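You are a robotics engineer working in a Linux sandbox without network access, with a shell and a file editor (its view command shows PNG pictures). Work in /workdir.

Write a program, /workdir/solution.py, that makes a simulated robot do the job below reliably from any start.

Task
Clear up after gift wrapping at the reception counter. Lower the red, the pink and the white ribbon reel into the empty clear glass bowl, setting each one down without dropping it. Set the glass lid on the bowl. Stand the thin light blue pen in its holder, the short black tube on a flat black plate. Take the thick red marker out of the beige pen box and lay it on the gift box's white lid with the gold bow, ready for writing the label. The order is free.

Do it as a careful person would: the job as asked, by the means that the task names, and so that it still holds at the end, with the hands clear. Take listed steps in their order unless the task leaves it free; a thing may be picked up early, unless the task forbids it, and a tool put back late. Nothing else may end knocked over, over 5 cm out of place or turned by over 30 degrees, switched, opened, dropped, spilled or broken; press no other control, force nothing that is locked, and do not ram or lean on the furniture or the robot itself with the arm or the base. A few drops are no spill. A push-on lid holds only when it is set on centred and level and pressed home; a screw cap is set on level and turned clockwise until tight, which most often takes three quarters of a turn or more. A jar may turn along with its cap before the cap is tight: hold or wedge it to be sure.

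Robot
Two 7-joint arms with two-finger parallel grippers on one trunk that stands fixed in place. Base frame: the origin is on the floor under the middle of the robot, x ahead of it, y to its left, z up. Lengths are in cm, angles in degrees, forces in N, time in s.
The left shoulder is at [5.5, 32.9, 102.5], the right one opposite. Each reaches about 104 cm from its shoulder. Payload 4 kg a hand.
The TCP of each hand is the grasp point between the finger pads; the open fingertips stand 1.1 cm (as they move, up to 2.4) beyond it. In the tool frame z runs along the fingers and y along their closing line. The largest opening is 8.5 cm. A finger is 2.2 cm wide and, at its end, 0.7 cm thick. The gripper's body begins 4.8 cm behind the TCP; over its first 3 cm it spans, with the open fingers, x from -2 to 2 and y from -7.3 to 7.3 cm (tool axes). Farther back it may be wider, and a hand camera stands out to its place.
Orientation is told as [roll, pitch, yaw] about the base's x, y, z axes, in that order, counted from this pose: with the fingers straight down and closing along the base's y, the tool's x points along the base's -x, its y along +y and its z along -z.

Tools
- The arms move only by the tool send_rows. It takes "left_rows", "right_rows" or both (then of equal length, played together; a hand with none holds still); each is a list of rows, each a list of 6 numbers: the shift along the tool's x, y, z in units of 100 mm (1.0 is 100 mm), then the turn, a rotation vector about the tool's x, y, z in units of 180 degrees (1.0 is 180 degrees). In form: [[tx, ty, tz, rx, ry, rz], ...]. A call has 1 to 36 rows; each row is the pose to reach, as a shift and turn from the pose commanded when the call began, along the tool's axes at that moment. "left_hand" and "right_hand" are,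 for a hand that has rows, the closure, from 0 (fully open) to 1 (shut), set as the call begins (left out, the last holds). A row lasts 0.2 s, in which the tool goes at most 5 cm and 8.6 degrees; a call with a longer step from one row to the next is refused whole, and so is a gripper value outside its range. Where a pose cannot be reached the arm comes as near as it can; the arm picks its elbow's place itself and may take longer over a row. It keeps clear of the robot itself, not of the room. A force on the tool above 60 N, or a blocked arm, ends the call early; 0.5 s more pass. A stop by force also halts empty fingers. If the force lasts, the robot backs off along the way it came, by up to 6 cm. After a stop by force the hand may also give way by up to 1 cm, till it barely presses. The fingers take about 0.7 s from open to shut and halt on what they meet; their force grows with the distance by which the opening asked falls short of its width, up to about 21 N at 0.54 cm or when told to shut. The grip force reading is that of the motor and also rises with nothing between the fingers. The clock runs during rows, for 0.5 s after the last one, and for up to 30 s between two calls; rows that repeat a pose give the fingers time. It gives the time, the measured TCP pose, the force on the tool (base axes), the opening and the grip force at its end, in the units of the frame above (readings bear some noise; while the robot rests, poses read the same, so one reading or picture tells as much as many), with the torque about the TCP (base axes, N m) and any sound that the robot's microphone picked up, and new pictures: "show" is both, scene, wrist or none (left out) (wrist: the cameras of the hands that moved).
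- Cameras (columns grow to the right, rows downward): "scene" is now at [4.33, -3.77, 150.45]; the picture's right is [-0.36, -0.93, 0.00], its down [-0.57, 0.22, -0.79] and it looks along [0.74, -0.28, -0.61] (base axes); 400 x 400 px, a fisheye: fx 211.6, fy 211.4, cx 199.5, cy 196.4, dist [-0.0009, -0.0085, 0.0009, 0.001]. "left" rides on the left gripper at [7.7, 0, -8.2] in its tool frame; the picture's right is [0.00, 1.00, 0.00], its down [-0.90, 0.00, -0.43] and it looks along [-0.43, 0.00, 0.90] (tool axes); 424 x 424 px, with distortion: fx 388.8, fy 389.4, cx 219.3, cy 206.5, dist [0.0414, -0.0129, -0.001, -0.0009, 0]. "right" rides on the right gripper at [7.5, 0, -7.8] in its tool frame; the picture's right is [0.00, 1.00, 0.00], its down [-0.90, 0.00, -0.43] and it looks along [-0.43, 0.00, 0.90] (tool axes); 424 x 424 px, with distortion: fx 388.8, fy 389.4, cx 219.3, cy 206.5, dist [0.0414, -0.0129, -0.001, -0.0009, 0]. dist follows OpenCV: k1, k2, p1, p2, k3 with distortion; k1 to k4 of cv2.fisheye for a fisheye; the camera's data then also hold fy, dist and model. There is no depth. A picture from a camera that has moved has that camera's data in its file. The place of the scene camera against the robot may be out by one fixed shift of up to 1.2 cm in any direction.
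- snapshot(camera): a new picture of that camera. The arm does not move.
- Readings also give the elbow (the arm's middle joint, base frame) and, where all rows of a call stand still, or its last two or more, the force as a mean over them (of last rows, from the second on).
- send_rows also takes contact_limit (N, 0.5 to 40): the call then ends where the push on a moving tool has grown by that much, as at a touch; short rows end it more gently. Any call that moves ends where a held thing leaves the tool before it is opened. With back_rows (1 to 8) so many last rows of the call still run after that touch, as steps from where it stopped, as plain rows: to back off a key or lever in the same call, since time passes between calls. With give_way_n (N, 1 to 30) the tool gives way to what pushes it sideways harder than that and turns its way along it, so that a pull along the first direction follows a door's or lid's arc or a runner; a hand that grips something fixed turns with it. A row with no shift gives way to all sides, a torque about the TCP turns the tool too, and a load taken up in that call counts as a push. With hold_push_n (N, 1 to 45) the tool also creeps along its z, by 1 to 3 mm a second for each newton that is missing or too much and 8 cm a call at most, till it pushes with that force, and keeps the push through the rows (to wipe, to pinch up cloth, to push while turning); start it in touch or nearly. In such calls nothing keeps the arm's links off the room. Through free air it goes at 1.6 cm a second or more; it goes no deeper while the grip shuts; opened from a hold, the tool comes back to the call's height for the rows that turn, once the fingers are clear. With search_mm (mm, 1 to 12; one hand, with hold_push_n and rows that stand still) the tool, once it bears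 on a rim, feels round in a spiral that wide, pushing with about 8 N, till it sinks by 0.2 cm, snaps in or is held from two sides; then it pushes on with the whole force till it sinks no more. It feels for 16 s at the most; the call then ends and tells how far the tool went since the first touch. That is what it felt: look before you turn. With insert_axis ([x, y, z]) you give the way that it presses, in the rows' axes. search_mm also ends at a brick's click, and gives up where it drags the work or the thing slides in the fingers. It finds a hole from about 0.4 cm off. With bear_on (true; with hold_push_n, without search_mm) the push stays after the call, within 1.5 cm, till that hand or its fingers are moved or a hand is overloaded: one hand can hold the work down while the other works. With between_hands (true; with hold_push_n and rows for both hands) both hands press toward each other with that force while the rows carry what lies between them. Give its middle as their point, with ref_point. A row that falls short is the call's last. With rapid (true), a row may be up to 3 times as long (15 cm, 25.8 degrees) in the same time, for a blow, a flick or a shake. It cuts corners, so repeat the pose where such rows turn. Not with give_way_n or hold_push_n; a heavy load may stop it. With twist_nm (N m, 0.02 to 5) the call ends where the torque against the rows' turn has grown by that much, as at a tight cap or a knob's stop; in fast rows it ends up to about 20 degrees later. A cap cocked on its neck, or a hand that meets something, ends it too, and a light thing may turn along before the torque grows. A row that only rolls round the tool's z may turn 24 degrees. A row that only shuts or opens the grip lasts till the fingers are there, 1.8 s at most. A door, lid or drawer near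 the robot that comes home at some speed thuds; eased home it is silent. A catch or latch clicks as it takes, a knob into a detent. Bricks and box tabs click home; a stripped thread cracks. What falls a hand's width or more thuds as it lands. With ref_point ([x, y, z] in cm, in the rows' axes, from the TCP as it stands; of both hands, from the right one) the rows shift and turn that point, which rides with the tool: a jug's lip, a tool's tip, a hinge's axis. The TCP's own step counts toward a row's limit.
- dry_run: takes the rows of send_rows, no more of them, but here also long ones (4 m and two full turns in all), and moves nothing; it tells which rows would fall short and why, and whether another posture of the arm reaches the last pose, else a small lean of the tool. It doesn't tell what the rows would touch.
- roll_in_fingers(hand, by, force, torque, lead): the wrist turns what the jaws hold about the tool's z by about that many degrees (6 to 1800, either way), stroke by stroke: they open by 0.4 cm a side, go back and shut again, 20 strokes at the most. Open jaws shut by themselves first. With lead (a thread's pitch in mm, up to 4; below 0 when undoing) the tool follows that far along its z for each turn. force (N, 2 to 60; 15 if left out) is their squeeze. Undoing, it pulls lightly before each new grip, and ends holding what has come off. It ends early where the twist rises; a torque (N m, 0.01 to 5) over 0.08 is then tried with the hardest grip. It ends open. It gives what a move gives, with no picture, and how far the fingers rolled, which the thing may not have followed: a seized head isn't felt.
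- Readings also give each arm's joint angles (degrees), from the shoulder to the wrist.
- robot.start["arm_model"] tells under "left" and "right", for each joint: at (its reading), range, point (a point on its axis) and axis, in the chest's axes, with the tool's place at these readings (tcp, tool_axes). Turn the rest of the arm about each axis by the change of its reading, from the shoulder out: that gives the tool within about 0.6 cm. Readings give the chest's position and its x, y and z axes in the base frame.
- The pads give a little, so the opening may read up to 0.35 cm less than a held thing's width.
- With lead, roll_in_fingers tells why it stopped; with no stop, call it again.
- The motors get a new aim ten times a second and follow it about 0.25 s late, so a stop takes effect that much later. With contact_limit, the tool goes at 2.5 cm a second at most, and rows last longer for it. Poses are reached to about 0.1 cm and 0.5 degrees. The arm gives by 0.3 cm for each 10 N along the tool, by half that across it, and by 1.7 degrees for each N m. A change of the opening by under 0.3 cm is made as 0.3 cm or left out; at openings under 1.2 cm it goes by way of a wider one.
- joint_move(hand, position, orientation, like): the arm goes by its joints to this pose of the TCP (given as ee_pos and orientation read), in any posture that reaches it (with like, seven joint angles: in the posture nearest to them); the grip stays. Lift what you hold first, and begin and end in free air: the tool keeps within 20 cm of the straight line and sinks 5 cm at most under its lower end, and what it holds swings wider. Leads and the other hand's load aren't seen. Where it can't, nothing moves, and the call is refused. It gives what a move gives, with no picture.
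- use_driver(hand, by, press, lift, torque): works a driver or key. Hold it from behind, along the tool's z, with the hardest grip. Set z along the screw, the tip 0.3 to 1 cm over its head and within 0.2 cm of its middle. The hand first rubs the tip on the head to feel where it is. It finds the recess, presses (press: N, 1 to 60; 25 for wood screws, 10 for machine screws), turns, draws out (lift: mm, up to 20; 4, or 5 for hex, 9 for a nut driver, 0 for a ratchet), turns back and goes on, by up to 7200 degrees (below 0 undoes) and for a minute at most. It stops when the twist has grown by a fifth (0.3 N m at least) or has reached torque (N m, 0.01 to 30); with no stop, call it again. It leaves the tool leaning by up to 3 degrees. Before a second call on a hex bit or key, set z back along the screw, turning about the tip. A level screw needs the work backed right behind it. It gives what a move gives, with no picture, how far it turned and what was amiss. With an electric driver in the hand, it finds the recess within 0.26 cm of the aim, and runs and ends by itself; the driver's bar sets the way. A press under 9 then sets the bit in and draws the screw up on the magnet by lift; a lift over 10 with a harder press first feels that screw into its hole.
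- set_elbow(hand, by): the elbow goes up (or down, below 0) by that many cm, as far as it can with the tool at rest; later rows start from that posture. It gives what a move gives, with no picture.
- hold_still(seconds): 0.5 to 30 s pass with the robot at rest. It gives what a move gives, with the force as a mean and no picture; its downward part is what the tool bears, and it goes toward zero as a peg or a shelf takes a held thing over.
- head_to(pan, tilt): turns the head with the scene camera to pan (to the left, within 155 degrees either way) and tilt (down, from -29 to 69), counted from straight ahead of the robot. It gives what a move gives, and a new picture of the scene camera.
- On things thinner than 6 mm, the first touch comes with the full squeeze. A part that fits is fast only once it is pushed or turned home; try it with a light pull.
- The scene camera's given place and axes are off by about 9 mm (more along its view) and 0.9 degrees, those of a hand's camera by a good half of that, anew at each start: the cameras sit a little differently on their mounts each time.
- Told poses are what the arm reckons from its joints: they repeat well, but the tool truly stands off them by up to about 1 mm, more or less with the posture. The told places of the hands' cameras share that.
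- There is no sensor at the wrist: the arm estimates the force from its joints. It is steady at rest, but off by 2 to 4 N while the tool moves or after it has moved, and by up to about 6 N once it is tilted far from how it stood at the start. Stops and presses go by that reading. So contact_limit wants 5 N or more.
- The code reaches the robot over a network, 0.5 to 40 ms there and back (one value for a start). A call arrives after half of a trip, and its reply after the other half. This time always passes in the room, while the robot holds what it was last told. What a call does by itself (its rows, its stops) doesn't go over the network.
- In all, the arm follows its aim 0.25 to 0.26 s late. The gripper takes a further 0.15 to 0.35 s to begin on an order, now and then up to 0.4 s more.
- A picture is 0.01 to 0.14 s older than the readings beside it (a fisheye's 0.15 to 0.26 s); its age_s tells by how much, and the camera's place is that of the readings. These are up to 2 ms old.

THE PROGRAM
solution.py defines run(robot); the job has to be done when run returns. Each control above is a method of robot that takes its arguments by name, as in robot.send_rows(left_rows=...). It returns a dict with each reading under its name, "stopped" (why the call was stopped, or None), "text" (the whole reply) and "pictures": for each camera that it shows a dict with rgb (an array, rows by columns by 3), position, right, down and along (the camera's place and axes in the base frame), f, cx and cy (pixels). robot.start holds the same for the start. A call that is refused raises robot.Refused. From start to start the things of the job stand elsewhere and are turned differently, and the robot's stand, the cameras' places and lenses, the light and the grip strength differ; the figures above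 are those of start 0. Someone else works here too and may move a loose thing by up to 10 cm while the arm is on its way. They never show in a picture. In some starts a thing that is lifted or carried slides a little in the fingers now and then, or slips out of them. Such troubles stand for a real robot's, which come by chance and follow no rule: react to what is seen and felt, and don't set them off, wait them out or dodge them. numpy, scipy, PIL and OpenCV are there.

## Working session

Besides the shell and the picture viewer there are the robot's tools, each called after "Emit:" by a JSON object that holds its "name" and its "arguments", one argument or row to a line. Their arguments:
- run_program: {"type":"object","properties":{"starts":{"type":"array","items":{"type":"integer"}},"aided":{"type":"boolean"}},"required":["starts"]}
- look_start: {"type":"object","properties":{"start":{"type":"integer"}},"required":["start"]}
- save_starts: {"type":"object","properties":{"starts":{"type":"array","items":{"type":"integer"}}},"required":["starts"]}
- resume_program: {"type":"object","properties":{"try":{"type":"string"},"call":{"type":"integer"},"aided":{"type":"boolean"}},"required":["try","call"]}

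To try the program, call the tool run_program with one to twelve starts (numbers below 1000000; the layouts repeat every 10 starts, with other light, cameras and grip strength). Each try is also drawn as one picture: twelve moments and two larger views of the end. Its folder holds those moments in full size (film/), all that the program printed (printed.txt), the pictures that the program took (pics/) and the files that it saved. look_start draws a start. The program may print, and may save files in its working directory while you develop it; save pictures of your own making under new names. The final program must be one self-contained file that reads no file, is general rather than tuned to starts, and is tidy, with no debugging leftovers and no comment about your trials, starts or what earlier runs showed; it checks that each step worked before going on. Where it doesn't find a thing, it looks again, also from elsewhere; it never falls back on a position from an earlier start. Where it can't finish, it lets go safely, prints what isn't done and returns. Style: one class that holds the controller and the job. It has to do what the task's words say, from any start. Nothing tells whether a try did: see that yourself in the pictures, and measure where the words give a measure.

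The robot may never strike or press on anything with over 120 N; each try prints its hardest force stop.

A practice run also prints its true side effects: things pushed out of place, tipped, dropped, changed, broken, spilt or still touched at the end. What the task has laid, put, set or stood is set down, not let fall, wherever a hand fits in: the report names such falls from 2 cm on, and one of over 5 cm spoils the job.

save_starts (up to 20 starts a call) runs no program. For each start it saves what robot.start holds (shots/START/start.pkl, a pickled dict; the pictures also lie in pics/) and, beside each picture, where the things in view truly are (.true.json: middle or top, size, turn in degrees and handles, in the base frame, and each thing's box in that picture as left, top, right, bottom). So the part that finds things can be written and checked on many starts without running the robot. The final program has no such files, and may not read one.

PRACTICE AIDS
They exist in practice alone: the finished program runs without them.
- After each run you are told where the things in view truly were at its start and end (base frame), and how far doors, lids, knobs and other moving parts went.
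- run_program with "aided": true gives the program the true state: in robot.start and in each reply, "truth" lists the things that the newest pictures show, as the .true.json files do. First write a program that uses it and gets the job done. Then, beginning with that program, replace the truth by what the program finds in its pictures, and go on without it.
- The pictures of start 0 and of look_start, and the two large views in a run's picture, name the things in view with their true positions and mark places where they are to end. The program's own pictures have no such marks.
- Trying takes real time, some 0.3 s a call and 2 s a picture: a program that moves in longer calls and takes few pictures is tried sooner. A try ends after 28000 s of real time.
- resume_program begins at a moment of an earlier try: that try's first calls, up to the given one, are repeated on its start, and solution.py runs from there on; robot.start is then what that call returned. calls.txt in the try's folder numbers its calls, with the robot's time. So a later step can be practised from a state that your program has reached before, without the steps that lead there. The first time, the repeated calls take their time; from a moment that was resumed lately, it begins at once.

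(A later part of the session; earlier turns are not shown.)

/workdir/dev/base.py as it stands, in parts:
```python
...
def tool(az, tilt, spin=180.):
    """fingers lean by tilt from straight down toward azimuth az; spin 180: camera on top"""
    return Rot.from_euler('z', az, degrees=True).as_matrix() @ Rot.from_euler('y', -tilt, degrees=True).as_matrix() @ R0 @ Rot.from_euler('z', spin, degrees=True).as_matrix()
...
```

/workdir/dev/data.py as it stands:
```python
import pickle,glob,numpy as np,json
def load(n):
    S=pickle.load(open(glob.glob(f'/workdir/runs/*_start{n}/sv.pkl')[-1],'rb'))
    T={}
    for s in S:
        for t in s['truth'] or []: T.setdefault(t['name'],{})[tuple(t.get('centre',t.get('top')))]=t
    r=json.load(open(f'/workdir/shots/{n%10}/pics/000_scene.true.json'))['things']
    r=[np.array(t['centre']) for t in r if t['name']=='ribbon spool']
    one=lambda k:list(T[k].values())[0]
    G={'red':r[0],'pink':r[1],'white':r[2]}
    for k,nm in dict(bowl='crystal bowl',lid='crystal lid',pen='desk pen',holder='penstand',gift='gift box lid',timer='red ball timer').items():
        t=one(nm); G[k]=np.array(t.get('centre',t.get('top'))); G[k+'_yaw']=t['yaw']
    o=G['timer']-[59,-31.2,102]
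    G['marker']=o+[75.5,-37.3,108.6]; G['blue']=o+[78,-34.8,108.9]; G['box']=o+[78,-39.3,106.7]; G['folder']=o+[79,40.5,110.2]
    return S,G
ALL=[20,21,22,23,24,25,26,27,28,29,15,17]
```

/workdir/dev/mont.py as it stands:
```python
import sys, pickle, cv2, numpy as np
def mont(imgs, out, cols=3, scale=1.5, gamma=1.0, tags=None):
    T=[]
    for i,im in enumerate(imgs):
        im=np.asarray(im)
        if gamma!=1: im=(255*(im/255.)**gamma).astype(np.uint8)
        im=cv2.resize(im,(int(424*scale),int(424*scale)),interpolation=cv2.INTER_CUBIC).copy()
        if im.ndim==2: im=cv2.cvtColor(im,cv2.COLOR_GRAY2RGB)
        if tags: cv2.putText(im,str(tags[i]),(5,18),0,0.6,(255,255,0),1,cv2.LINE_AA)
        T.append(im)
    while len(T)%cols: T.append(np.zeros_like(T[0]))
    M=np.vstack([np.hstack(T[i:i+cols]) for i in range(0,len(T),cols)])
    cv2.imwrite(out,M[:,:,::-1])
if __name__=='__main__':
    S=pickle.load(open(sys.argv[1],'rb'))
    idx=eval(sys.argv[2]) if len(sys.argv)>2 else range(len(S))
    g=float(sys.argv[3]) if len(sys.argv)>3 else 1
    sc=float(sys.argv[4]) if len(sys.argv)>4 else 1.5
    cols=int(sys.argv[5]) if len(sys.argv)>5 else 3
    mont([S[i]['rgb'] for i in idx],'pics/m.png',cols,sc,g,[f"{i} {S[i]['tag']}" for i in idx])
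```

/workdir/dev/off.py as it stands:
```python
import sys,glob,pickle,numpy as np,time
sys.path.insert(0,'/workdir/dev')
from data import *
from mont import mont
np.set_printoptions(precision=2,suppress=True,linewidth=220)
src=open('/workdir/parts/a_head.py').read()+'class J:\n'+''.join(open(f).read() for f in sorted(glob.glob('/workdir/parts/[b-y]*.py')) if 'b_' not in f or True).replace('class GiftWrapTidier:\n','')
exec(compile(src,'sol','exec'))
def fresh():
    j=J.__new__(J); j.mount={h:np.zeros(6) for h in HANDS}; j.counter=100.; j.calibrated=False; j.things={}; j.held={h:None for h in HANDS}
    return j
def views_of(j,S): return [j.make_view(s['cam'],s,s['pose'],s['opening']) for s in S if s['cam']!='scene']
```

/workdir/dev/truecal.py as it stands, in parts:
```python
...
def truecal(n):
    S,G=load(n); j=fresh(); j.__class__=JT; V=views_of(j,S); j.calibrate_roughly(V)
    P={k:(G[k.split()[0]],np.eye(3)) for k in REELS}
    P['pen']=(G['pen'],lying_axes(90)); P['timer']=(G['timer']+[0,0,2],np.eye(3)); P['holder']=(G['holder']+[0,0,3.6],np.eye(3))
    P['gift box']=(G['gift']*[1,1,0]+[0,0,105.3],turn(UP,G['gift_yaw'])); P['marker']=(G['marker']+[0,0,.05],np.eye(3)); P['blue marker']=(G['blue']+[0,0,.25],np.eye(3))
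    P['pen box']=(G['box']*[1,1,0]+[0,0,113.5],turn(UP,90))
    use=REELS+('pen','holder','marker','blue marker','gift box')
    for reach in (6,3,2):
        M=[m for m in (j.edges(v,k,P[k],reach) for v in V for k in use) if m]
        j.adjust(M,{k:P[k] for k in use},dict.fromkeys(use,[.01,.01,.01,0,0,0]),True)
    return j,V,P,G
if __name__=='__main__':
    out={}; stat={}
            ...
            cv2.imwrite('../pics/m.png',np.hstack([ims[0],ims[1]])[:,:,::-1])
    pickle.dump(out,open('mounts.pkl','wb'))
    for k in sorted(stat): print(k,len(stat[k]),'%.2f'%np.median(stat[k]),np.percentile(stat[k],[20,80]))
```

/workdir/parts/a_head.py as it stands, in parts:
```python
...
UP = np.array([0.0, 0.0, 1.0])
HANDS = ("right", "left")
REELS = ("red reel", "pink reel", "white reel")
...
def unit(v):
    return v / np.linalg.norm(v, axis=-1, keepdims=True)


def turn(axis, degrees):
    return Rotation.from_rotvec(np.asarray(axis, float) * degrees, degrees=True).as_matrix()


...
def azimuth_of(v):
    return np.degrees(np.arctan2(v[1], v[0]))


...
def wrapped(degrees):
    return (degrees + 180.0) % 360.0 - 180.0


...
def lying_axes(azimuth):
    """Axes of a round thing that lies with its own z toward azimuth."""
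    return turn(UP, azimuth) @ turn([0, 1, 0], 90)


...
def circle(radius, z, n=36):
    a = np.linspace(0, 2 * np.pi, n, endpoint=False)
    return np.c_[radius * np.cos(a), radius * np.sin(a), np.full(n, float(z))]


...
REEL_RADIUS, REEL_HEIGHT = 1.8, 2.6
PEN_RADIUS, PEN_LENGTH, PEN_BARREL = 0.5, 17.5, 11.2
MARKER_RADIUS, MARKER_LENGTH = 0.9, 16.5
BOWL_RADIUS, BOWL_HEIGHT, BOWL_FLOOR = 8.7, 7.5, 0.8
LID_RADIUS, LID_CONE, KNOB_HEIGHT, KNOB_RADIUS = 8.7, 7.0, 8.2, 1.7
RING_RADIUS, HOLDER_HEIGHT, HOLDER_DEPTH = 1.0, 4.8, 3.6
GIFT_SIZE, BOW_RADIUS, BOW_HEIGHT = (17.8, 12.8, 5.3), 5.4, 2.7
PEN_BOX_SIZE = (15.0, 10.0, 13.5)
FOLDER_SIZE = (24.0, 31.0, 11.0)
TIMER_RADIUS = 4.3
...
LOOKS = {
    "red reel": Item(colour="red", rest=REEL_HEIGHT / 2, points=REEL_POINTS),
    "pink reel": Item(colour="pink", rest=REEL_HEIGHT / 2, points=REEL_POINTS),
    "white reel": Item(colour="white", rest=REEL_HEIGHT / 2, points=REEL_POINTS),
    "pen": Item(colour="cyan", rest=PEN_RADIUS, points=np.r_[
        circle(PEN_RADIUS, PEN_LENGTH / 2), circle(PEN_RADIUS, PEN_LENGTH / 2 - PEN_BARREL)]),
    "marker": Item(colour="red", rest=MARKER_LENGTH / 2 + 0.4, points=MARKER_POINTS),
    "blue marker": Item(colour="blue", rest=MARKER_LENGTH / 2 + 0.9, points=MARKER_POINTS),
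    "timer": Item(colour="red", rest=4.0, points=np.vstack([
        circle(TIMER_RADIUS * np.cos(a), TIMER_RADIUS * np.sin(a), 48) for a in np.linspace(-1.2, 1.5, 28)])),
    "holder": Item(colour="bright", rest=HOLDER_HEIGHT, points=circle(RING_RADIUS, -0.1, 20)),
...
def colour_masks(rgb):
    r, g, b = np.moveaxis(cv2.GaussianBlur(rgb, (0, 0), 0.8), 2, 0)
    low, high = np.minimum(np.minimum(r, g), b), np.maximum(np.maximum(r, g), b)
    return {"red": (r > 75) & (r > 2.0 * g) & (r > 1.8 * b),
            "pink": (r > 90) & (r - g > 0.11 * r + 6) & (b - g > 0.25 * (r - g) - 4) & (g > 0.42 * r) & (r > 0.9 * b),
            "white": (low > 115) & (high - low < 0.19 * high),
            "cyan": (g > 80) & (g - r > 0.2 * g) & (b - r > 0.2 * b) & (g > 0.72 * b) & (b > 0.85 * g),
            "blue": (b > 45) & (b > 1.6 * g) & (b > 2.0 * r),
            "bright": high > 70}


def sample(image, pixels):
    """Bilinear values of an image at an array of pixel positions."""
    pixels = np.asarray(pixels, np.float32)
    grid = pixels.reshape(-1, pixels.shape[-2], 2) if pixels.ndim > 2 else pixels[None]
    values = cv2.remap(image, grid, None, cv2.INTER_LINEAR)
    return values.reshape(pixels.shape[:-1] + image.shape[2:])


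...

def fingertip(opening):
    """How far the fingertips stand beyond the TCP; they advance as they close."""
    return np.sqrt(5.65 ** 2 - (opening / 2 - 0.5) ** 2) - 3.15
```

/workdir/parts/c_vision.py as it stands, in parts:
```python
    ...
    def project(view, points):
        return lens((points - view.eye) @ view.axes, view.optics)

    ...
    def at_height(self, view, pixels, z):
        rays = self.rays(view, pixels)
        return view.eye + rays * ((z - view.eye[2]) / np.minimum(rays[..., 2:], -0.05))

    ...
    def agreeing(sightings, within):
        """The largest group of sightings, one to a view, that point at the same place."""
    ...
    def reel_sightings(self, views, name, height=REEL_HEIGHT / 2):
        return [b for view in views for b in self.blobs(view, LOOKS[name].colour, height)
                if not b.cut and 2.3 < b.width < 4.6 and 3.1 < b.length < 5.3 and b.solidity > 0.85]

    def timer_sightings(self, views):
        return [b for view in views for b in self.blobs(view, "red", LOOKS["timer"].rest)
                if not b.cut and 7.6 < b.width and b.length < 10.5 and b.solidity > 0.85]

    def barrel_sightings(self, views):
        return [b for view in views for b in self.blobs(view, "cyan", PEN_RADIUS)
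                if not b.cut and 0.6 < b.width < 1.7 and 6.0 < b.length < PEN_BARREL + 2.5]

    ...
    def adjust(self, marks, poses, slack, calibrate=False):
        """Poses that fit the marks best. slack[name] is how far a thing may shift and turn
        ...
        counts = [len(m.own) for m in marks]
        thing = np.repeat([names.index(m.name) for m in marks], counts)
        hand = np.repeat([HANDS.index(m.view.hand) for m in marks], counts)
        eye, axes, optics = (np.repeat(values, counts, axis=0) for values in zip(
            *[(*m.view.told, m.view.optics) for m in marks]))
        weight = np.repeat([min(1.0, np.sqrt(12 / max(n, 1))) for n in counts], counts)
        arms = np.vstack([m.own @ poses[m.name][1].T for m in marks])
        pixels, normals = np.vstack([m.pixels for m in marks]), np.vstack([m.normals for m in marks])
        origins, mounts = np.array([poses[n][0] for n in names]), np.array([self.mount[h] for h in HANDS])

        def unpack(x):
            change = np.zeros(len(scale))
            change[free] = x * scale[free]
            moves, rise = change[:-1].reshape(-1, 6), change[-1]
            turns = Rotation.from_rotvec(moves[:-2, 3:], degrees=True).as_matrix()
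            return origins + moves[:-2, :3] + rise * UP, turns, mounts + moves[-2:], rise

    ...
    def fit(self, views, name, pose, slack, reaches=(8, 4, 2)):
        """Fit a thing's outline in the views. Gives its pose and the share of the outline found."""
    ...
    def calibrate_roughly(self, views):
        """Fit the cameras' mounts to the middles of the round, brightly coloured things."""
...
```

View /workdir/pics/m.png

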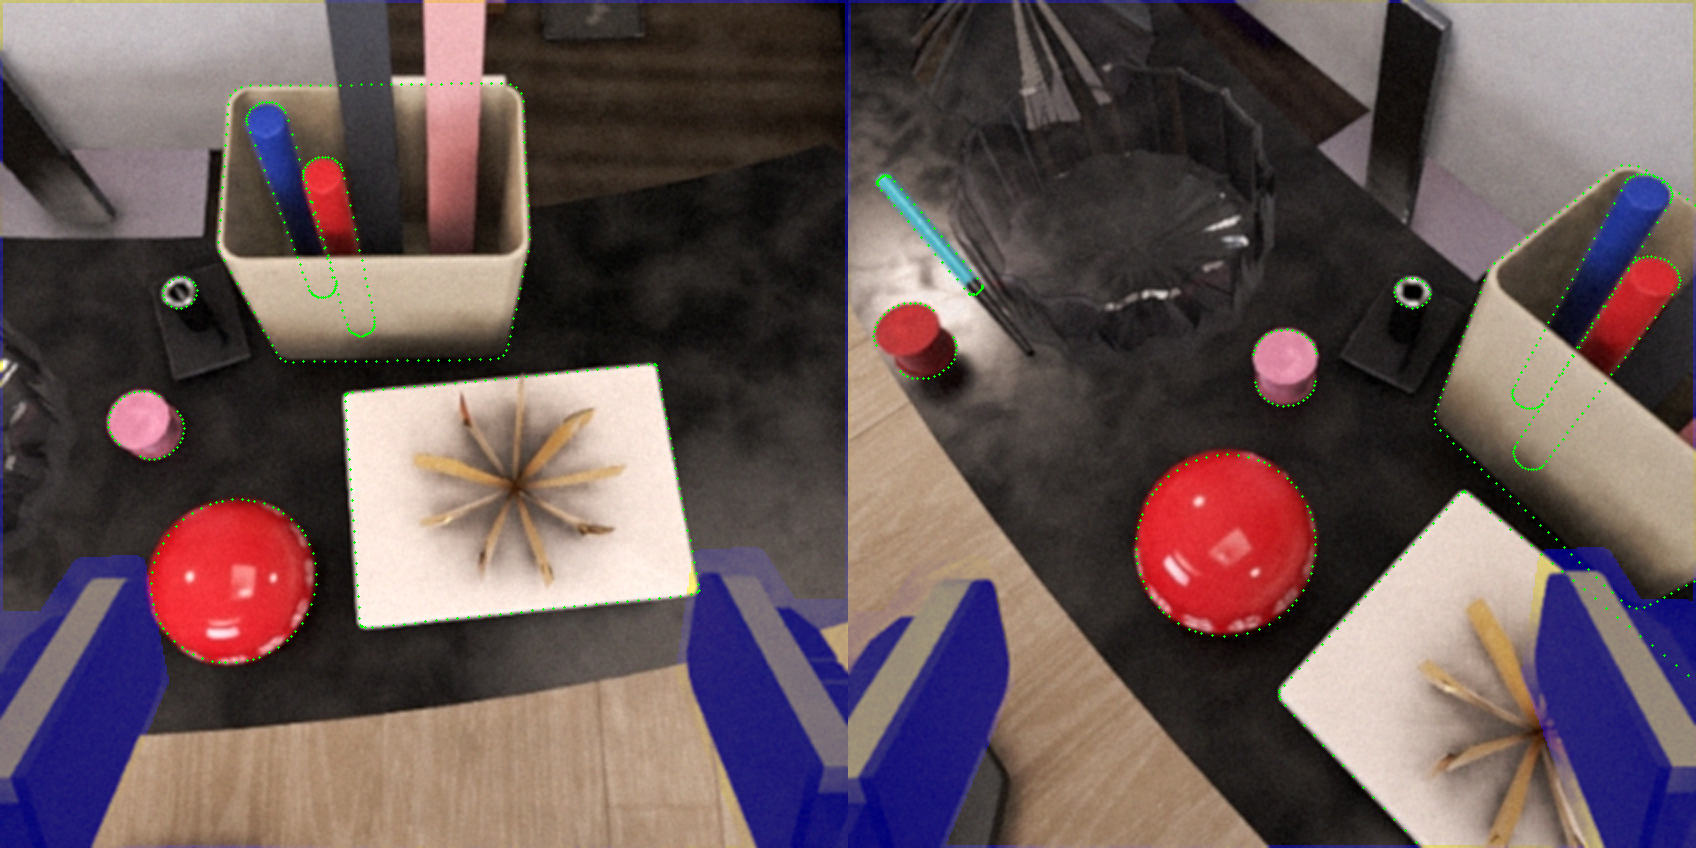

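```bash
cd /workdir; sed -i 's/PEN_BARREL = 0.5, 17.5, 11.2/PEN_BARREL = 0.5, 17.5, 10.8/' parts/a_head.py; cd dev; cat > m5.py <<'E'
from truecal import *
acc={}; 
def add(k,im,w): a=acc.setdefault(k,[0,0]); a[0]=a[0]+im*w; a[1]=a[1]+w
for n in ALL:
    j,V,P,G=truecal(n)
    for i,v in enumerate(V):
        g=v.rgb.mean(2)
        if v.hand=='right':
            y,z=np.meshgrid(np.arange(3,6.5,.0125),np.arange(2,-4,-.0125))
            for sd in(-1,1):
                Q=np.stack([np.full(y.shape,1.1),sd*y,z],-1); uv=j.project(v,v.tool[0]+Q@v.tool[1].T); add(('f',sd),sample(g,uv),sample(np.ones_like(g),uv)+1e-6)
            x,z=np.meshgrid(np.arange(-1.75,1.75,.0125),np.arange(2,-4,-.0125))
            Q=np.stack([x,np.full(y.shape,-4.25),z],-1); uv=j.project(v,v.tool[0]+Q@v.tool[1].T); add(('f',2),sample(g,uv),sample(np.ones_like(g),uv)+1e-6)
        L=np.log(cv2.GaussianBlur(g,(0,0),.7)+15); E=np.minimum(np.hypot(cv2.Sobel(L,-1,1,0),cv2.Sobel(L,-1,0,1))/8,.08)
        a,b=np.meshgrid(np.arange(-10.5,10.5,.05),np.arange(-10.5,10.5,.05))
        for k,zs in(('bowl',(107.5,101.2,100.0)),('lid',(100.,100.6,108.2))):
            for z in zs:
                Q=np.stack([a,b,0*a],-1)@turn(UP,G[k+'_yaw']).T+[G[k][0],G[k][1],z]; uv=j.project(v,Q); add((k,z),sample(E,uv),sample(v.free,uv)+1e-6)
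def grid(im,x0,y0,sx,sy,st):
    im=cv2.cvtColor(np.clip(im,0,255).astype(np.uint8),cv2.COLOR_GRAY2RGB)
    for x in np.arange(-12,12,st):
        for y in np.arange(-12,12,st): cv2.circle(im,(int(round((x-x0)/sx)),int(round((y-y0)/sy))),1,(255,0,0) if x%(2*st) or y%(2*st) else (255,255,0),-1)
    return im
M={k:a/w for k,(a,w) in acc.items()}; pickle.dump(M,open('avg.pkl','wb'))
top=np.hstack([grid(M['f',s]*1.8,3 if s<2 else -1.75,2,.0125,-.0125,.5) for s in(-1,1,2)]); top=np.pad(top,((0,0),(0,1260-top.shape[1]),(0,0)))
rows=[np.hstack([grid(M[k]*4500,-10.5,-10.5,.05,.05,2) for k in M if k[0]==nm]) for nm in('bowl','lid')]
cv2.imwrite('../pics/m.png',np.vstack([top]+rows)[:,:,::-1])
E
python3 m5.py
```

```text
(no output)
```

View /workdir/pics/m.png

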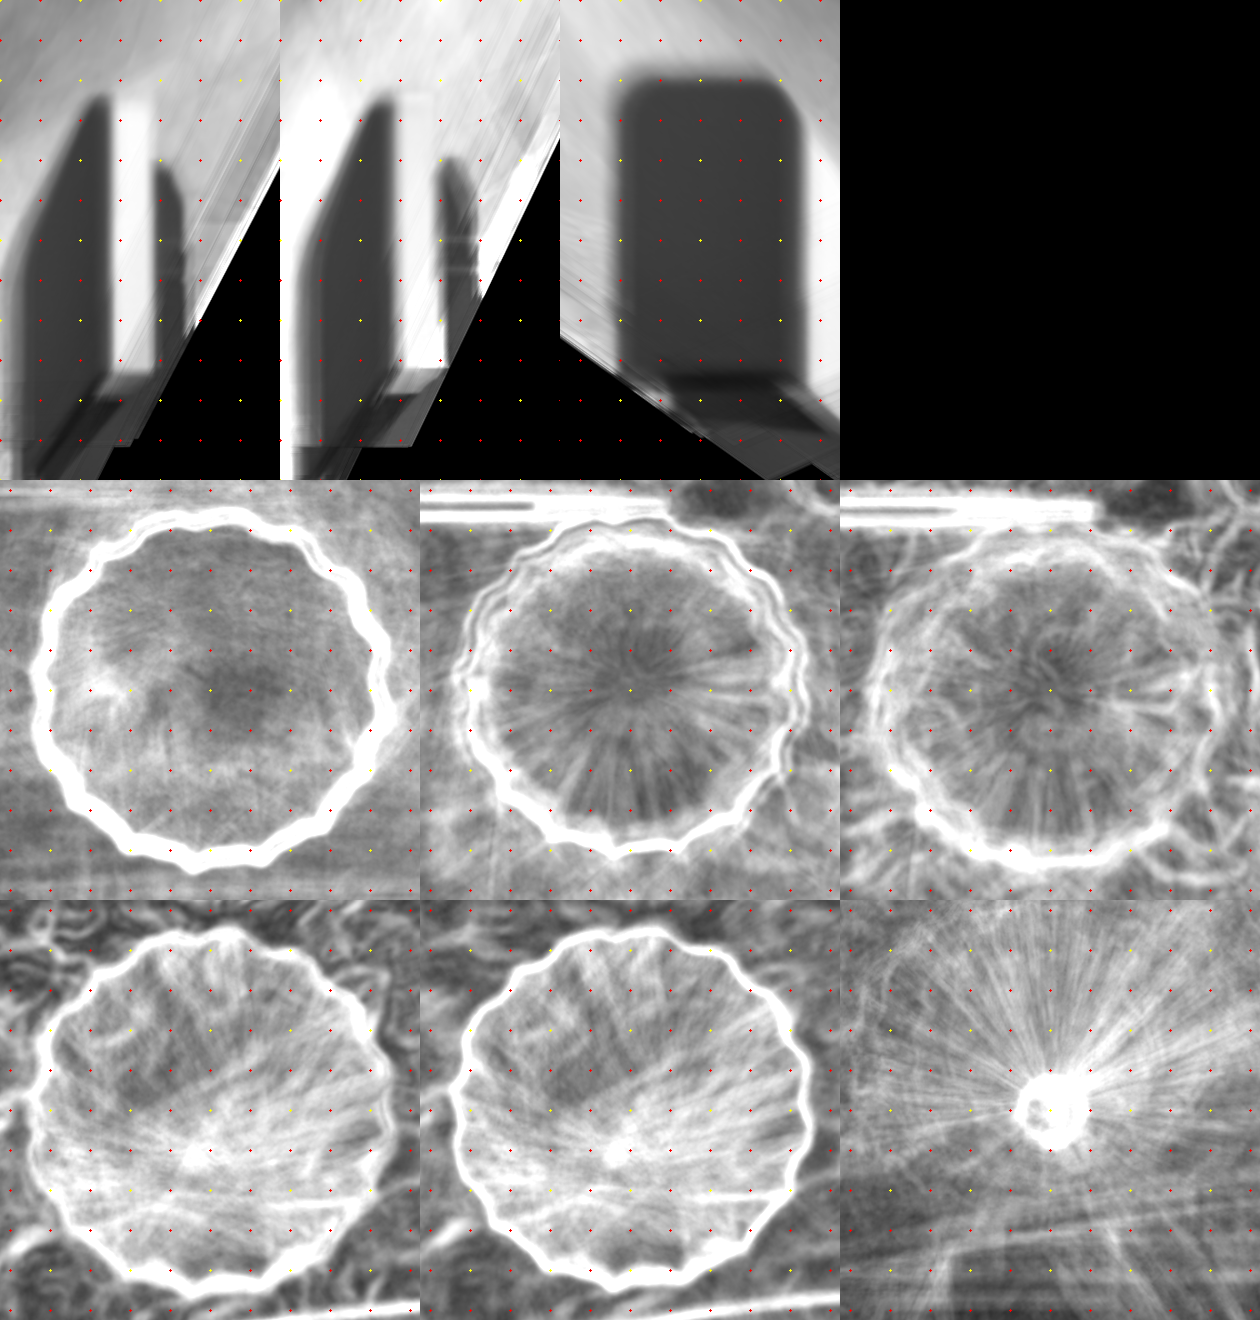

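```bash
cd /workdir
python3 - <<'E'
import re
p='/workdir/parts/a_head.py'; s=open(p).read()
s=s.replace('''def sample(image, pixels):''','''# Edges of the open finger pads in tool axes: both ends, and the way toward the darker side.
PAD_EDGES = (((1.1, 4.42, -2.0), (1.1, 4.42, 0.4), (0, -1, 0)),
             ((-1.0, 4.25, -1.6), (-1.0, 4.25, 0.5), (1, 0, 0)),
             ((-0.6, 4.25, 1.05), (0.7, 4.25, 1.05), (0, 0, -1)),
             ((1.1, 4.52, -2.65), (1.1, 4.82, -2.65), (0, 0, -1)))


def sample(image, pixels):''')
s=s.replace('''def fingertip(opening):''','''def box_distance(points, half):
    """Signed distance to a box (or rectangle) with these half sides about the origin."""
    excess = np.abs(points) - half
    return np.linalg.norm(np.maximum(excess, 0), axis=-1) + np.minimum(excess.max(axis=-1), 0)


def square_grid(half, cell):
    """Offsets (x, y) of the cells of a map; x grows with the row and y with the column."""
    axes = [cell * np.arange(-n, n + 1) for n in np.ceil(np.broadcast_to(half, 2) / cell)]
    return np.stack(np.meshgrid(*axes, indexing="ij"), axis=-1)


def edge_field(image):
    """Size of an image's slope, and its direction as a doubled angle, which has no sign."""
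    slope = np.gradient(image, axis=0) + 1j * np.gradient(image, axis=1)
    size = np.abs(slope)
    return size, (slope / np.maximum(size, 1e-9)) ** 2


def outline_template(distance, blur):
    """Weights that pick the edges along the zero line of a signed distance out of an edge map."""
    weight = np.exp(-0.5 * (distance / blur) ** 2)
    return weight / weight.sum() * edge_field(distance)[1]


def correlate(field, template):
    score = cv2.filter2D(np.float32(field.real), -1, np.float32(template.real), borderType=cv2.BORDER_CONSTANT)
    return score + correlate(field.imag, template.imag) if np.iscomplexobj(template) else score


def peak(score, places):
    """Place and value of a map's highest point, between the cells."""
    i, j = np.add(np.unravel_index(np.argmax(score[1:-1, 1:-1]), np.subtract(score.shape, 2)), 1)
    before, after = score[[i - 1, i], [j, j - 1]], score[[i + 1, i], [j, j + 1]]
    part = np.clip(0.5 * (before - after) / np.minimum(before + after - 2 * score[i, j], -1e-9), -1, 1)
    return places[i, j] + part * (places[1, 1] - places[0, 0]), score[i, j]


def fingertip(opening):''')
s=s.replace('''    "timer": Item(colour="red", rest=4.0, points=np.vstack([
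        circle(TIMER_RADIUS * np.cos(a), TIMER_RADIUS * np.sin(a), 48) for a in np.linspace(-1.2, 1.5, 28)])),''','''    "timer": Item(colour="red", rest=4.1, points=np.vstack([
        circle(TIMER_RADIUS * np.cos(a), TIMER_RADIUS * np.sin(a), 48) for a in np.linspace(-1.2, 1.5, 28)])),''')
s=s.replace('''rest=MARKER_LENGTH / 2 + 0.4,''','rest=MARKER_LENGTH / 2 + 0.3,').replace('rest=MARKER_LENGTH / 2 + 0.9','rest=MARKER_LENGTH / 2 + 0.75')
open(p,'w').write(s)
p='/workdir/parts/c_vision.py'; s=open(p).read()
s=s.replace('''        origins, mounts = np.array''','''        standing = np.array([[name not in HANDS] for name in names]) * UP
        origins, mounts = np.array''').replace("moves[:-2, :3] + rise * UP","moves[:-2, :3] + rise * standing")
s+='''    def pad_edges(self, views, reach):
        """Edges of the open finger pads, found in the mean of one hand's views."""
        view = views[0]
        image = np.log(np.mean([v.rgb for v in views], axis=(0, 3)) + 20)
        steps = np.arange(-reach, reach + 0.1, 0.5)
        marks = []
        for side, (start, end, dark) in product(((1, 1, 1), (1, -1, 1)), PAD_EDGES):
            own = np.linspace(start, end, 6) * side
            pixels, darker = (self.project(view, view.tool[0] + p @ view.tool[1].T)
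                              for p in (own, own + 0.1 * np.multiply(dark, side)))
            normal = unit(pixels[-1] - pixels[0])[::-1] * [1, -1]
            normal *= np.sign(normal @ (darker[0] - pixels[0]))
            lines = pixels[:, None] + normal * steps[:, None]
            within = np.all((lines > 1) & (lines < np.subtract(image.shape[::-1], 2)), axis=(1, 2))
            if within.sum() < 3:
                continue
            fall = -np.gradient(np.convolve(sample(image, lines[within]).mean(0), [0.25, 0.5, 0.25], "valid"))
            k = np.argmax(fall[1:-1]) + 1
            if fall[k] > 0.02:
                part = 0.25 * (fall[k - 1] - fall[k + 1]) / min(fall[k - 1] + fall[k + 1] - 2 * fall[k], -1e-9)
                offset = steps[k + 1] + np.clip(part, -0.5, 0.5)
                marks.append(Item(view=view, name=view.hand, own=own[within], pixels=pixels[within] + offset * normal,
                                  normals=np.tile(normal, (within.sum(), 1)), offsets=np.full(within.sum(), offset)))
        return marks

    def calibrate(self, views):
        """Fit mounts, counter and things together to the things' outlines and the finger pads."""
        poses = {name: pose for name, pose in self.things.items() if name in LOOKS}
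        slack = {name: [1, 1, 0.3 if name == "timer" else 0.03, 0, 0, 3 * (name in ("pen", "gift box", "pen box"))]
                 for name in poses}
        by_hand = {hand: [v for v in views if v.hand == hand] for hand in HANDS}
        for hand in HANDS:
            poses[hand], slack[hand] = by_hand[hand][0].tool, [0] * 6
        for reach, pad_reach in ((4, 14), (3, 5), (2, 4)):
            marks = [m for m in (self.edges(v, n, poses[n], reach) for v in views for n in poses if n in LOOKS) if m]
            marks += [m for hand in HANDS for m in self.pad_edges(by_hand[hand], pad_reach)]
            poses = self.adjust(marks, poses, slack, calibrate=True)
        self.things.update({name: pose for name, pose in poses.items() if name in LOOKS})

'''
open(p,'w').write(s)
E
cat > parts/d_find.py <<'E'
    # ---------------------------------------------------------------- finding things

    def plan_view(self, views, height, near, cell, colour=None):
        """The views laid over each other on a level plane at this height above the counter.
        near is (middle, half sides). Gives the cells' places, edges and share of a colour."""
        places = np.asarray(near[0])[:2] + square_grid(near[1], cell)
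        points = np.dstack([places, np.full(places.shape[:2], self.counter + height)])
        seen, edges, share = 0.5, 0j, 0.0
        for view in views:
            pixels = self.project(view, points)
            free = cv2.erode(sample(view.free, pixels), np.ones((3, 3), np.uint8))
            pixel_size = np.linalg.norm(view.eye - points.mean(axis=(0, 1))) / view.optics[0]
            grey = cv2.GaussianBlur(view.rgb.mean(axis=2), (0, 0), max(0.7, 0.5 * cell / pixel_size))
            size, direction = edge_field(sample(np.log(grey + 15), pixels))
            seen, edges = seen + free, edges + free * direction * np.tanh(size / cell / 0.45)
            if colour:
                share = share + free * sample(view.masks[colour].astype(np.float32), pixels)
        return Item(places=places, edges=edges / seen + 0 * places[..., 0], share=share / seen, seen=seen - 0.5)

    def standing(self, place, height=0.0, yaw=0.0):
        return np.array([place[0], place[1], self.counter + height]), turn(UP, yaw)

    @staticmethod
    def widened(near, by):
        return near[0], np.add(near[1], by)

    @staticmethod
    def peak_within(score, places, near):
        return peak(np.where(np.all(np.abs(places - np.asarray(near[0])[:2]) <= near[1], axis=-1), score, -1), places)

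    def find_rectangle(self, views, size, near, cell, colour, weight, yaws):
        """Middle, yaw and score of a level rectangle; weight tells how its colour counts."""
        radius = np.hypot(*size[:2]) / 2 + 1
        plan = self.plan_view(views, size[2], self.widened(near, radius), cell, colour)
        grid = square_grid(radius, cell)
        best = (None, 0.0, -1.0)
        for yaw in yaws:
            distance = box_distance(grid @ turn(UP, yaw)[:2, :2], np.array(size[:2]) / 2)
            score = correlate(plan.edges, outline_template(distance, cell))
            if colour:
                score += weight * correlate(plan.share, (distance < -0.5) / np.sum(distance < -0.5))
            place, value = self.peak_within(score, plan.places, near)
            if value > best[2]:
                best = (place, yaw, value)
        return best

    def find_box(self, views, name, near):
        size, colour, weight, least = {"gift box": (GIFT_SIZE, "white", 0.5, 0.5),
                                       "pen box": (PEN_BOX_SIZE, "beige", 0.5, 0.4),
                                       "folder": (FOLDER_SIZE, "plain", 0.4, 0.3)}[name]
        place, yaw, _ = self.find_rectangle(views, size, near, 0.5, colour, weight, np.arange(-90, 90, 4.0))
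        place, yaw, score = self.find_rectangle(views, size, (place, 1.5), 0.2, colour, weight, yaw + np.arange(-4, 4.1, 0.5))
        self.quality[name] = score
        pose = self.standing(place, size[2], yaw)
        if score < least:
            return None
        return self.fit(views, name, pose, [1, 1, 0, 0, 0, 3], (4, 2))[0] if name in LOOKS else pose

    def lobed_rim(self, views, height, place, radius, cell=0.08):
        """Middle and score of the fluted rim of the bowl or the lid, close to place."""
        plan = self.plan_view(views, height, (place, radius + 2), cell)
        grid = square_grid(radius + 1, cell)
        distance, angle = np.linalg.norm(grid, axis=-1), np.arctan2(grid[..., 1], grid[..., 0])
        return max((self.peak_within(correlate(plan.edges, outline_template(
            distance - radius - FLUTE_DEPTH * np.cos(FLUTES * angle + phase), FLUTE_BLUR)), plan.places, (place, 0.9))
            for phase in np.linspace(0, 2 * np.pi, 6, endpoint=False)), key=lambda found: found[1])

    def find_bowl(self, views, near):
        cell = 0.25
        plan = self.plan_view(views, BOWL_HEIGHT, self.widened(near, BOWL_RADIUS + 1), cell)
        distance = np.linalg.norm(square_grid(BOWL_RADIUS + 1, cell), axis=-1)
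        score = correlate(plan.edges, outline_template(distance - BOWL_RIM, 0.3))
        place, score = self.lobed_rim(views, BOWL_HEIGHT, self.peak_within(score, plan.places, near)[0], BOWL_RIM)
        self.quality["bowl"] = score
        return self.standing(place) if score > 0.12 else None

    def lid_scores(self, views, near, height, cell=0.25):
        """Maps of how well the lid's rim, and the meeting point of its ribs, fit each place."""
        rim, apex = (self.plan_view(views, height + h, self.widened(near, LID_RADIUS + 1), cell) for h in (LID_EDGE, LID_APEX))
        distance = np.linalg.norm(square_grid(LID_RADIUS + 1, cell), axis=-1)
        ribs = ((distance > 2.0) & (distance < 7.0)) / np.maximum(distance, 1)
        return (rim.places, correlate(rim.edges, outline_template(distance - LID_RIM, 0.3)),
                correlate(apex.edges, -ribs / ribs.sum() * edge_field(distance)[1]))

    def find_lid(self, views, near, height=0.0):
        """The lid, standing level at this height above the counter."""
        places, rim, ribs = self.lid_scores(views, near, height)
        place, rough = self.peak_within(np.minimum(rim, ribs) + 0.3 * (rim + ribs), places, near)
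        place, score = self.lobed_rim(views, height + LID_EDGE, place, LID_RIM)
        self.quality["lid"] = (rough, score)
        return self.standing(place, height) if rough > 0.12 else None

    def find_holder(self, views, near):
        """The holder, by the bright ring on its tube and then the edges of its plate."""
        cell = 0.15
        plan = self.plan_view(views, HOLDER_HEIGHT, self.widened(near, 2), cell, "shiny")
        distance = np.linalg.norm(square_grid(2, cell), axis=-1)
        ring, outside = np.abs(distance - 0.8) < 0.18, np.abs(distance - 1.55) < 0.25
        score = (correlate(plan.edges, outline_template(distance - RING_RADIUS, 0.12))
                 + correlate(plan.share, ring / ring.sum() - outside / outside.sum()))
        place, value = self.peak_within(score, plan.places, near)
        pose, share = self.fit(views, "holder", self.standing(place, HOLDER_HEIGHT), [1, 1, 0, 0, 0, 0], (3, 2))
        self.quality["holder"] = (value, share)
        if value < 0.5 or share < 0.4:
            return None
        yaw = self.find_rectangle(views, HOLDER_PLATE, (pose[0], 0.2), 0.12, None, 0, np.arange(-90, 90, 6.0))[1]
        return pose[0], turn(UP, yaw)

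    def find_reel(self, views, name, near, floor=0.0):
        """A reel that stands, or lies on its side, on a floor this high above the counter."""
        sightings = [s for s in self.reel_sightings(views, name, floor + REEL_HEIGHT / 2)
                     if np.all(np.abs(s.point[:2] - np.asarray(near[0])[:2]) <= near[1])]
        best, best_score = None, 0.5
        for _ in range(4):
            group = self.agreeing(sightings, 1.2)
            if not group:
                break
            sightings = [s for s in sightings if not any(s is member for member in group)]
            place, seen = np.mean([s.point for s in group], axis=0), [s.view for s in group]
            pose, share = self.fit(seen, name, self.standing(place, floor + REEL_HEIGHT / 2), [1, 1, 0, 0, 0, 0], (4, 2))
            for azimuth in range(0, 180, 30) if share < 0.6 else ():
                start = self.standing(place, floor + REEL_RADIUS)[0], lying_axes(azimuth)
                lying, lying_share = self.fit(seen, name, start, [1, 1, 0, 0, 0, 15], (4, 2))
                if lying_share - 0.1 > share:
                    pose, share = lying, lying_share - 0.1
            score = share * self.colour_share(views, name, pose[0]) + 0.1 * min(len(group), 3) - 0.1
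            if score > best_score:
                best, best_score = pose, score
        self.quality[name] = best_score
        return best

    def colour_share(self, views, name, point):
        """The share of the views with a free sight of this point that show a thing's colour there."""
        looks = [(v, self.project(v, point[None])) for v in views if self.in_sight(v.eye, point, name)]
        hits = [sample(v.masks[LOOKS[name].colour].astype(np.float32), p)[0] for v, p in looks if sample(v.free, p)[0] > 0.9]
        return np.mean(hits) if hits else 0.0

    def find_timer(self, views):
        group = self.agreeing(self.timer_sightings(views), 1.5)
        if not group:
            return None
        return self.fit(views, "timer", (np.mean([s.point for s in group], axis=0), np.eye(3)), [1, 1, 0.3, 0, 0, 0])[0]

    def blob_axis(self, blob, z):
        """Middle and direction of a long blob that lies level at height z."""
        reach = blob.contour - blob.pixel
        ends = blob.pixel + np.outer([(reach @ blob.along).min(), (reach @ blob.along).max()], blob.along)
        first, last = self.at_height(blob.view, ends, z)
        return (first + last) / 2, unit(last - first)

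    def find_pen(self, views):
        """The pen lying on the counter; its dark tip tells which way it points."""
        group = self.agreeing([s for s in self.barrel_sightings(views) if s.length > PEN_BARREL - 2.5], 1.5)
        if not group:
            return None
        middle, axis = self.blob_axis(max(group, key=lambda s: s.length), self.counter + PEN_RADIUS)
        fits = []
        for back in (axis, -axis):
            start = middle - back * (PEN_LENGTH - PEN_BARREL) / 2, lying_axes(azimuth_of(back))
            pose, share = self.fit(views, "pen", start, [1, 1, 0, 0, 0, 3], (5, 2))
            fits.append((self.tip_contrast(views, pose), share, pose))
        self.quality["pen"] = [f[:2] for f in fits]
        _, share, pose = max(fits, key=lambda f: f[0])
        return pose if share > 0.4 else None

    def tip_contrast(self, views, pose):
        """How strongly lengthwise edges show where this pose of the pen puts its dark tip."""
        along = np.linspace(0.6, PEN_LENGTH - PEN_BARREL - 0.8, 16) - PEN_LENGTH / 2
        values = []
        for view in views:
            across = unit(np.cross(pose[1][:, 2], pose[0] - view.eye))
            pixels = self.project(view, pose[0] + along[:, None, None] * pose[1][:, 2] + np.arange(-0.7, 0.71, 0.1)[:, None] * across)
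            if sample(view.free, pixels).min() > 0.9:
                profile = np.median(np.log(sample(view.rgb, pixels).mean(axis=2) + 15), axis=0)
                values.append(np.abs(np.diff(profile, 2)).sum())
        return np.median(values) if values else 0.0

    def find_upright_marker(self, views, name):
        """A marker that sticks out of the pen box."""
        if "pen box" not in self.things:
            return None
        near = (self.things["pen box"][0], max(PEN_BOX_SIZE[:2]) / 2 + 2)
        disc = np.linalg.norm(square_grid(1, 0.1), axis=-1) < MARKER_RADIUS
        plan = self.plan_view(views, LOOKS[name].rest + MARKER_LENGTH / 2 - 0.8, near, 0.1, LOOKS[name].colour)
        place, value = peak(correlate(plan.share, disc / disc.sum()), plan.places)
        pose, share = self.fit(views, name, self.standing(place, LOOKS[name].rest), [1, 1, 0.1, 0.5, 0.5, 0])
        self.quality[name] = (value, share)
        return pose if value > 0.45 else None

    def in_sight(self, eye, point, name):
        return True

E
python3 - <<'E'
p='/workdir/parts/a_head.py'; s=open(p).read()
s=s.replace('''RING_RADIUS, HOLDER_HEIGHT''','''BOWL_RIM, LID_RIM, LID_EDGE, LID_APEX = 8.55, 8.65, 0.5, 7.3
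FLUTES, FLUTE_DEPTH, FLUTE_BLUR = 16, 0.17, 0.15
HOLDER_PLATE = (7.0, 5.0, 0.7)
RING_RADIUS, HOLDER_HEIGHT''')
s=s.replace('''            "bright": high > 70}''','''            "beige": (g > 55) & (r > 0.92 * g) & (r < 1.25 * g) & (b > 0.55 * g) & (b < 0.97 * g),
            "plain": (high < 110) & (cv2.blur(np.abs(cv2.Laplacian(cv2.GaussianBlur(g, (0, 0), 3), -1)), (9, 9)) < 0.09),
            "shiny": high > 60 + cv2.medianBlur(np.uint8(high), 31) * 0.9,
            "bright": high > 70}''')
open(p,'w').write(s)
E
cat > dev/t2.py <<'E'
from off import *
ALLR=((68,-5),(30,62))
def survey(n):
    S,G=load(n); j=fresh(); j.quality={}; V=views_of(j,S); j.calibrate_roughly(V); T=j.things
    def put(k,p):
        if p is not None: T[k]=p
    for k in REELS: put(k,j.find_reel(V,k,ALLR))
    put('timer',j.find_timer(V)); put('pen',j.find_pen(V))
    for k in('gift box','pen box'): put(k,j.find_box(V,k,ALLR))
    put('holder',j.find_holder(V,ALLR))
    for k in('marker','blue marker'): put(k,j.find_upright_marker(V,k))
    j.calibrate(V)
    put('bowl',j.find_bowl(V,ALLR)); put('lid',j.find_lid(V,ALLR)); put('folder',j.find_box(V,'folder',ALLR))
    return j,V,G
if __name__=='__main__':
  MT=pickle.load(open('mounts.pkl','rb'))
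  for n in ALL:
    t=time.time(); j,V,G=survey(n); T=j.things
    o=[]
    for k in REELS+('pen','holder','marker','blue marker','gift box','pen box','timer','bowl','lid','folder'):
        g=G['box' if k=='pen box' else k.split()[0]]
        o.append(k[:4]+(' %d,%d'%tuple(np.round((T[k][0]-g)[:2]*10)) if k in T else ' --'))
    print(n,'%.2f'%j.counter,' '.join(o),'yaw %.0f %.0f %.0f'%(wrapped(2*(azimuth_of(T['holder'][1][:,0])-G['holder_yaw']))/2,azimuth_of(T['folder'][1][:,0]) if 'folder' in T else 99,azimuth_of(T['pen'][1][:,2])),'%.0fs'%(time.time()-t))
    if len(sys.argv)>1:
        print('    ',' '.join(k[:4]+str(np.round(np.ravel(v),2)) for k,v in j.quality.items()))
    if len(sys.argv)>2: print('   ',[np.array([m.offsets[0] for m in j.pad_edges([v for v in V if v.hand==h],4)]) for h in HANDS], j.mount['right']-MT[n]['right'])
E
cd dev; python3 t2.py 1 1
```

```text
20 100.12 red  0,0 pink -1,0 whit -1,0 pen -1,-1 hold 0,1 mark -184,18 blue -- gift -1,1 pen  -159,-57 time 0,1 bowl -4,-2 lid -3,0 fold -4,-1 yaw 2 -16 90 6s
     red [0.9] pink[1.06] whit[0.95] pen[0.1  0.89 1.96 0.89] gift[0.93] pen [0.7] hold[1.53 0.93] mark[0.5  0.12] blue[0. 0.] bowl[0.4] lid[0.23 0.34] fold[0.43]
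    [array([ 0.46, -0.37,  0.22,  0.39, -0.14,  0.41, -0.37]), array([-0.2 ,  0.06, -0.14,  0.04, -0.35,  0.55])] [ 0.02 -0.06 -0.04 -0.09 -0.04 -0.06]
21 100.11 red  -1,0 pink 0,0 whit -1,0 pen -1,0 hold 0,1 mark -184,17 blue -- gift 0,1 pen  -161,-58 time 0,1 bowl -3,0 lid -3,0 fold -6,0 yaw 0 -16 90 6s
     red [1.09] pink[0.94] whit[1.2] pen[0.29 0.9  2.42 0.9 ] gift[0.89] pen [0.71] hold[1.41 0.84] mark[0.51 0.1 ] blue[0. 0.] bowl[0.39] lid[0.23 0.32] fold[0.42]
    [array([-0.46, -0.34, -0.4 , -1.02,  0.35]), array([ 0.11,  0.05, -0.43,  0.27, -0.15, -0.14])] [ 0.04 -0.07  0.   -0.13 -0.08 -0.09]
22 100.11 red  0,1 pink 0,1 whit -1,0 pen -1,0 hold 0,1 mark -200,15 blue -- gift 0,1 pen  -169,-58 time 0,1 bowl -1,3 lid -2,1 fold -7,0 yaw 1 -16 90 6s
     red [0.98] pink[1.07] whit[1.2] pen[0.29 0.92 2.89 0.92] gift[0.94] pen [0.42] hold[1.45 0.86] mark[0.5  0.08] blue[0. 0.] bowl[0.4] lid[0.23 0.36] fold[0.4]
    [array([ 0.19, -0.03, -0.24,  0.19, -0.06, -0.07]), array([-0.6 , -0.23, -0.29, -0.24, -0.92,  0.12])] [ 0.03 -0.11 -0.07 -0.15 -0.07 -0.03]
23 100.09 red  1,0 pink 1,0 whit 0,0 pen 0,0 hold 2,0 mark -199,10 blue -- gift 1,0 pen  -179,-60 time 1,0 bowl 1,2 lid -1,1 fold -5,0 yaw 0 -16 90 6s
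     red [0.89] pink[0.92] whit[1.14] pen[0.21 0.93 2.96 0.93] gift[0.93] pen [0.45] hold[1.05 0.7 ] mark[0.48 0.11] blue[0. 0.] bowl[0.39] lid[0.22 0.32] fold[0.45]
    [array([-0.24, -0.23,  0.02, -0.16, -0.39, -0.71,  0.36]), array([-0.38, -0.13, -0.18, -0.23, -0.27,  0.61,  0.68])] [-0.13  0.04 -0.03  0.07  0.18  0.02]
24 99.95 red  0,0 pink 0,0 whit 0,-1 pen -1,-1 hold 0,0 mark -194,18 blue -- gift -1,1 pen  -169,-59 time 0,1 bowl -2,-1 lid -1,-1 fold -4,-1 yaw 0 -16 90 6s
     red [0.89] pink[1.14] whit[1.2] pen[0.13 0.86 2.06 0.86] gift[0.94] pen [0.45] hold[1.43 0.93] mark[0.47 0.11] blue[0. 0.] bowl[0.42] lid[0.21 0.37] fold[0.44]
    [array([-0.95,  0.33, -0.06, -0.4 ,  0.04, -0.29]), array([ 0.05, -0.35,  0.7 , -0.19, -0.27,  0.14, -0.08])] [-0.08 -0.06  0.02 -0.08  0.09 -0.04]
25 100.04 red  0,0 pink 0,0 whit 0,1 pen 0,0 hold 0,0 mark -181,12 blue -- gift 0,1 pen  -165,-60 time 0,0 bowl -2,-2 lid -1,0 fold -3,0 yaw 0 -16 90 6s
     red [0.86] pink[1.06] whit[1.17] pen[0.22 0.86 2.73 0.86] gift[0.92] pen [0.7] hold[1.26 0.88] mark[0.55 0.11] blue[0. 0.] bowl[0.37] lid[0.22 0.29] fold[0.42]
    [array([-0.04,  0.01,  0.1 , -0.12, -0.1 ,  0.07]), array([-0.45, -0.63, -0.13, -0.16, -0.54, -0.65,  0.1 ])] [-0.03 -0.03 -0.01 -0.06  0.02 -0.05]
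26 100.13 red  0,0 pink -1,0 whit 0,0 pen -1,-1 hold -1,0 mark -188,17 blue -- gift -1,0 pen  -159,-58 time 0,0 bowl 0,-1 lid -2,-2 fold -4,0 yaw 3 -16 90 6s
     red [1.11] pink[1.16] whit[1.1] pen[0.16 0.89 2.93 0.89] gift[0.94] pen [0.54] hold[1.29 0.92] mark[0.51 0.09] blue[0.01 0.  ] bowl[0.38] lid[0.23 0.31] fold[0.46]
    [array([-0.46, -0.74, -0.02, -0.36,  0.18]), array([ 0.52, -0.53,  0.85,  0.51, -0.05,  0.01, -0.5 ])] [ 0.01  0.02 -0.02  0.    0.    0.04]
27 100.13 red  1,-1 pink 0,-1 whit 1,1 pen 1,0 hold 0,-2 mark 2,-1 blue -2,-1 gift -1,-1 pen  -49,-6 time 0,-1 bowl -1,-3 lid 0,-1 fold -2,1 yaw 3 -16 90 6s
     red [0.95] pink[1.09] whit[1.06] pen[1.81 0.8  0.16 0.8 ] gift[0.85] pen [0.42] hold[1.49 0.91] mark[0.67 0.09] blue[0.66 0.21] bowl[0.38] lid[0.23 0.3 ] fold[0.54]
    [array([ 0.05, -0.19, -0.37, -0.12, -0.17, -0.68]), array([-0.08,  0.57, -0.32,  0.36,  0.37])] [-0.06  0.07 -0.12  0.1   0.12  0.12]
28 99.94 red  -1,0 pink -1,0 whit -2,-3 pen -2,-1 hold -1,0 mark -199,13 blue -- gift -1,0 pen  -171,-60 time 0,0 bowl -3,-1 lid -3,-2 fold -7,-3 yaw -2 -16 90 6s
     red [1.17] pink[1.18] whit[1.1] pen[0.15 0.92 3.05 0.92] gift[0.96] pen [0.55] hold[1.34 0.89] mark[0.48 0.1 ] blue[0. 0.] bowl[0.39] lid[0.22 0.32] fold[0.43]
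    [array([-0.17, -0.55, -0.6 , -0.08, -0.94,  0.04]), array([ 1.99,  0.95,  2.23, -0.95])] [ 0.03 -0.1   0.01 -0.15 -0.04 -0.11]
29 100.10 red  0,0 pink -1,-1 whit 3,-1 pen 0,-1 hold -2,-1 mark -186,14 blue -- gift -3,0 pen  -161,-58 time -2,0 bowl -3,-4 lid -1,-2 fold 0,-2 yaw 0 -16 90 6s
     red [0.92] pink[1.2] whit[1.17] pen[0.15 0.83 1.8  0.83] gift[0.99] pen [0.58] hold[1.55 0.89] mark[0.55 0.1 ] blue[0.01 0.  ] bowl[0.37] lid[0.23 0.32] fold[0.44]
    [array([ 0.62, -0.47,  0.08,  0.14,  0.21, -0.39]), array([-0.12, -0.81,  0.89, -0.47, -0.03, -0.09])] [ 0.05 -0.27 -0.04 -0.43 -0.11  0.15]
15 100.04 red  0,0 pink -1,-1 whit 0,0 pen -1,-1 hold -1,-1 mark -185,13 blue -- gift -2,-1 pen  -160,-58 time -1,0 bowl -3,-4 lid -2,-1 fold -3,-1 yaw 0 -16 90 6s
     red [0.99] pink[1.12] whit[1.17] pen[0.14 0.87 2.33 0.87] gift[0.97] pen [0.55] hold[1.27 0.87] mark[0.51 0.1 ] blue[0. 0.] bowl[0.39] lid[0.24 0.31] fold[0.46]
    [array([ 0.14, -0.24,  0.68, -0.15, -0.  , -0.18]), array([-0.11, -0.43,  0.56,  0.03, -0.14,  0.25, -0.22])] [-0.12  0.01 -0.02 -0.03  0.17  0.14]
17 100.08 red  0,-1 pink 0,0 whit 1,-1 pen 0,-1 hold 0,0 mark -179,25 blue -- gift 0,-1 pen  -160,-48 time 0,0 bowl 1,-1 lid -1,-2 fold -2,-2 yaw -3 -16 90 6s
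     red [1.08] pink[1.07] whit[1.1] pen[0.15 0.91 1.76 0.91] gift[0.88] pen [0.48] hold[1.56 0.9 ] mark[0.7  0.14] blue[0. 0.] bowl[0.39] lid[0.24 0.31] fold[0.5]
    [array([ 0.06,  0.02, -0.1 , -0.04, -0.1 ,  0.04]), array([-0.08, -0.49,  0.21, -0.41, -0.28, -0.67])] [-0.07 -0.07 -0.01 -0.11  0.11  0.  ]
```

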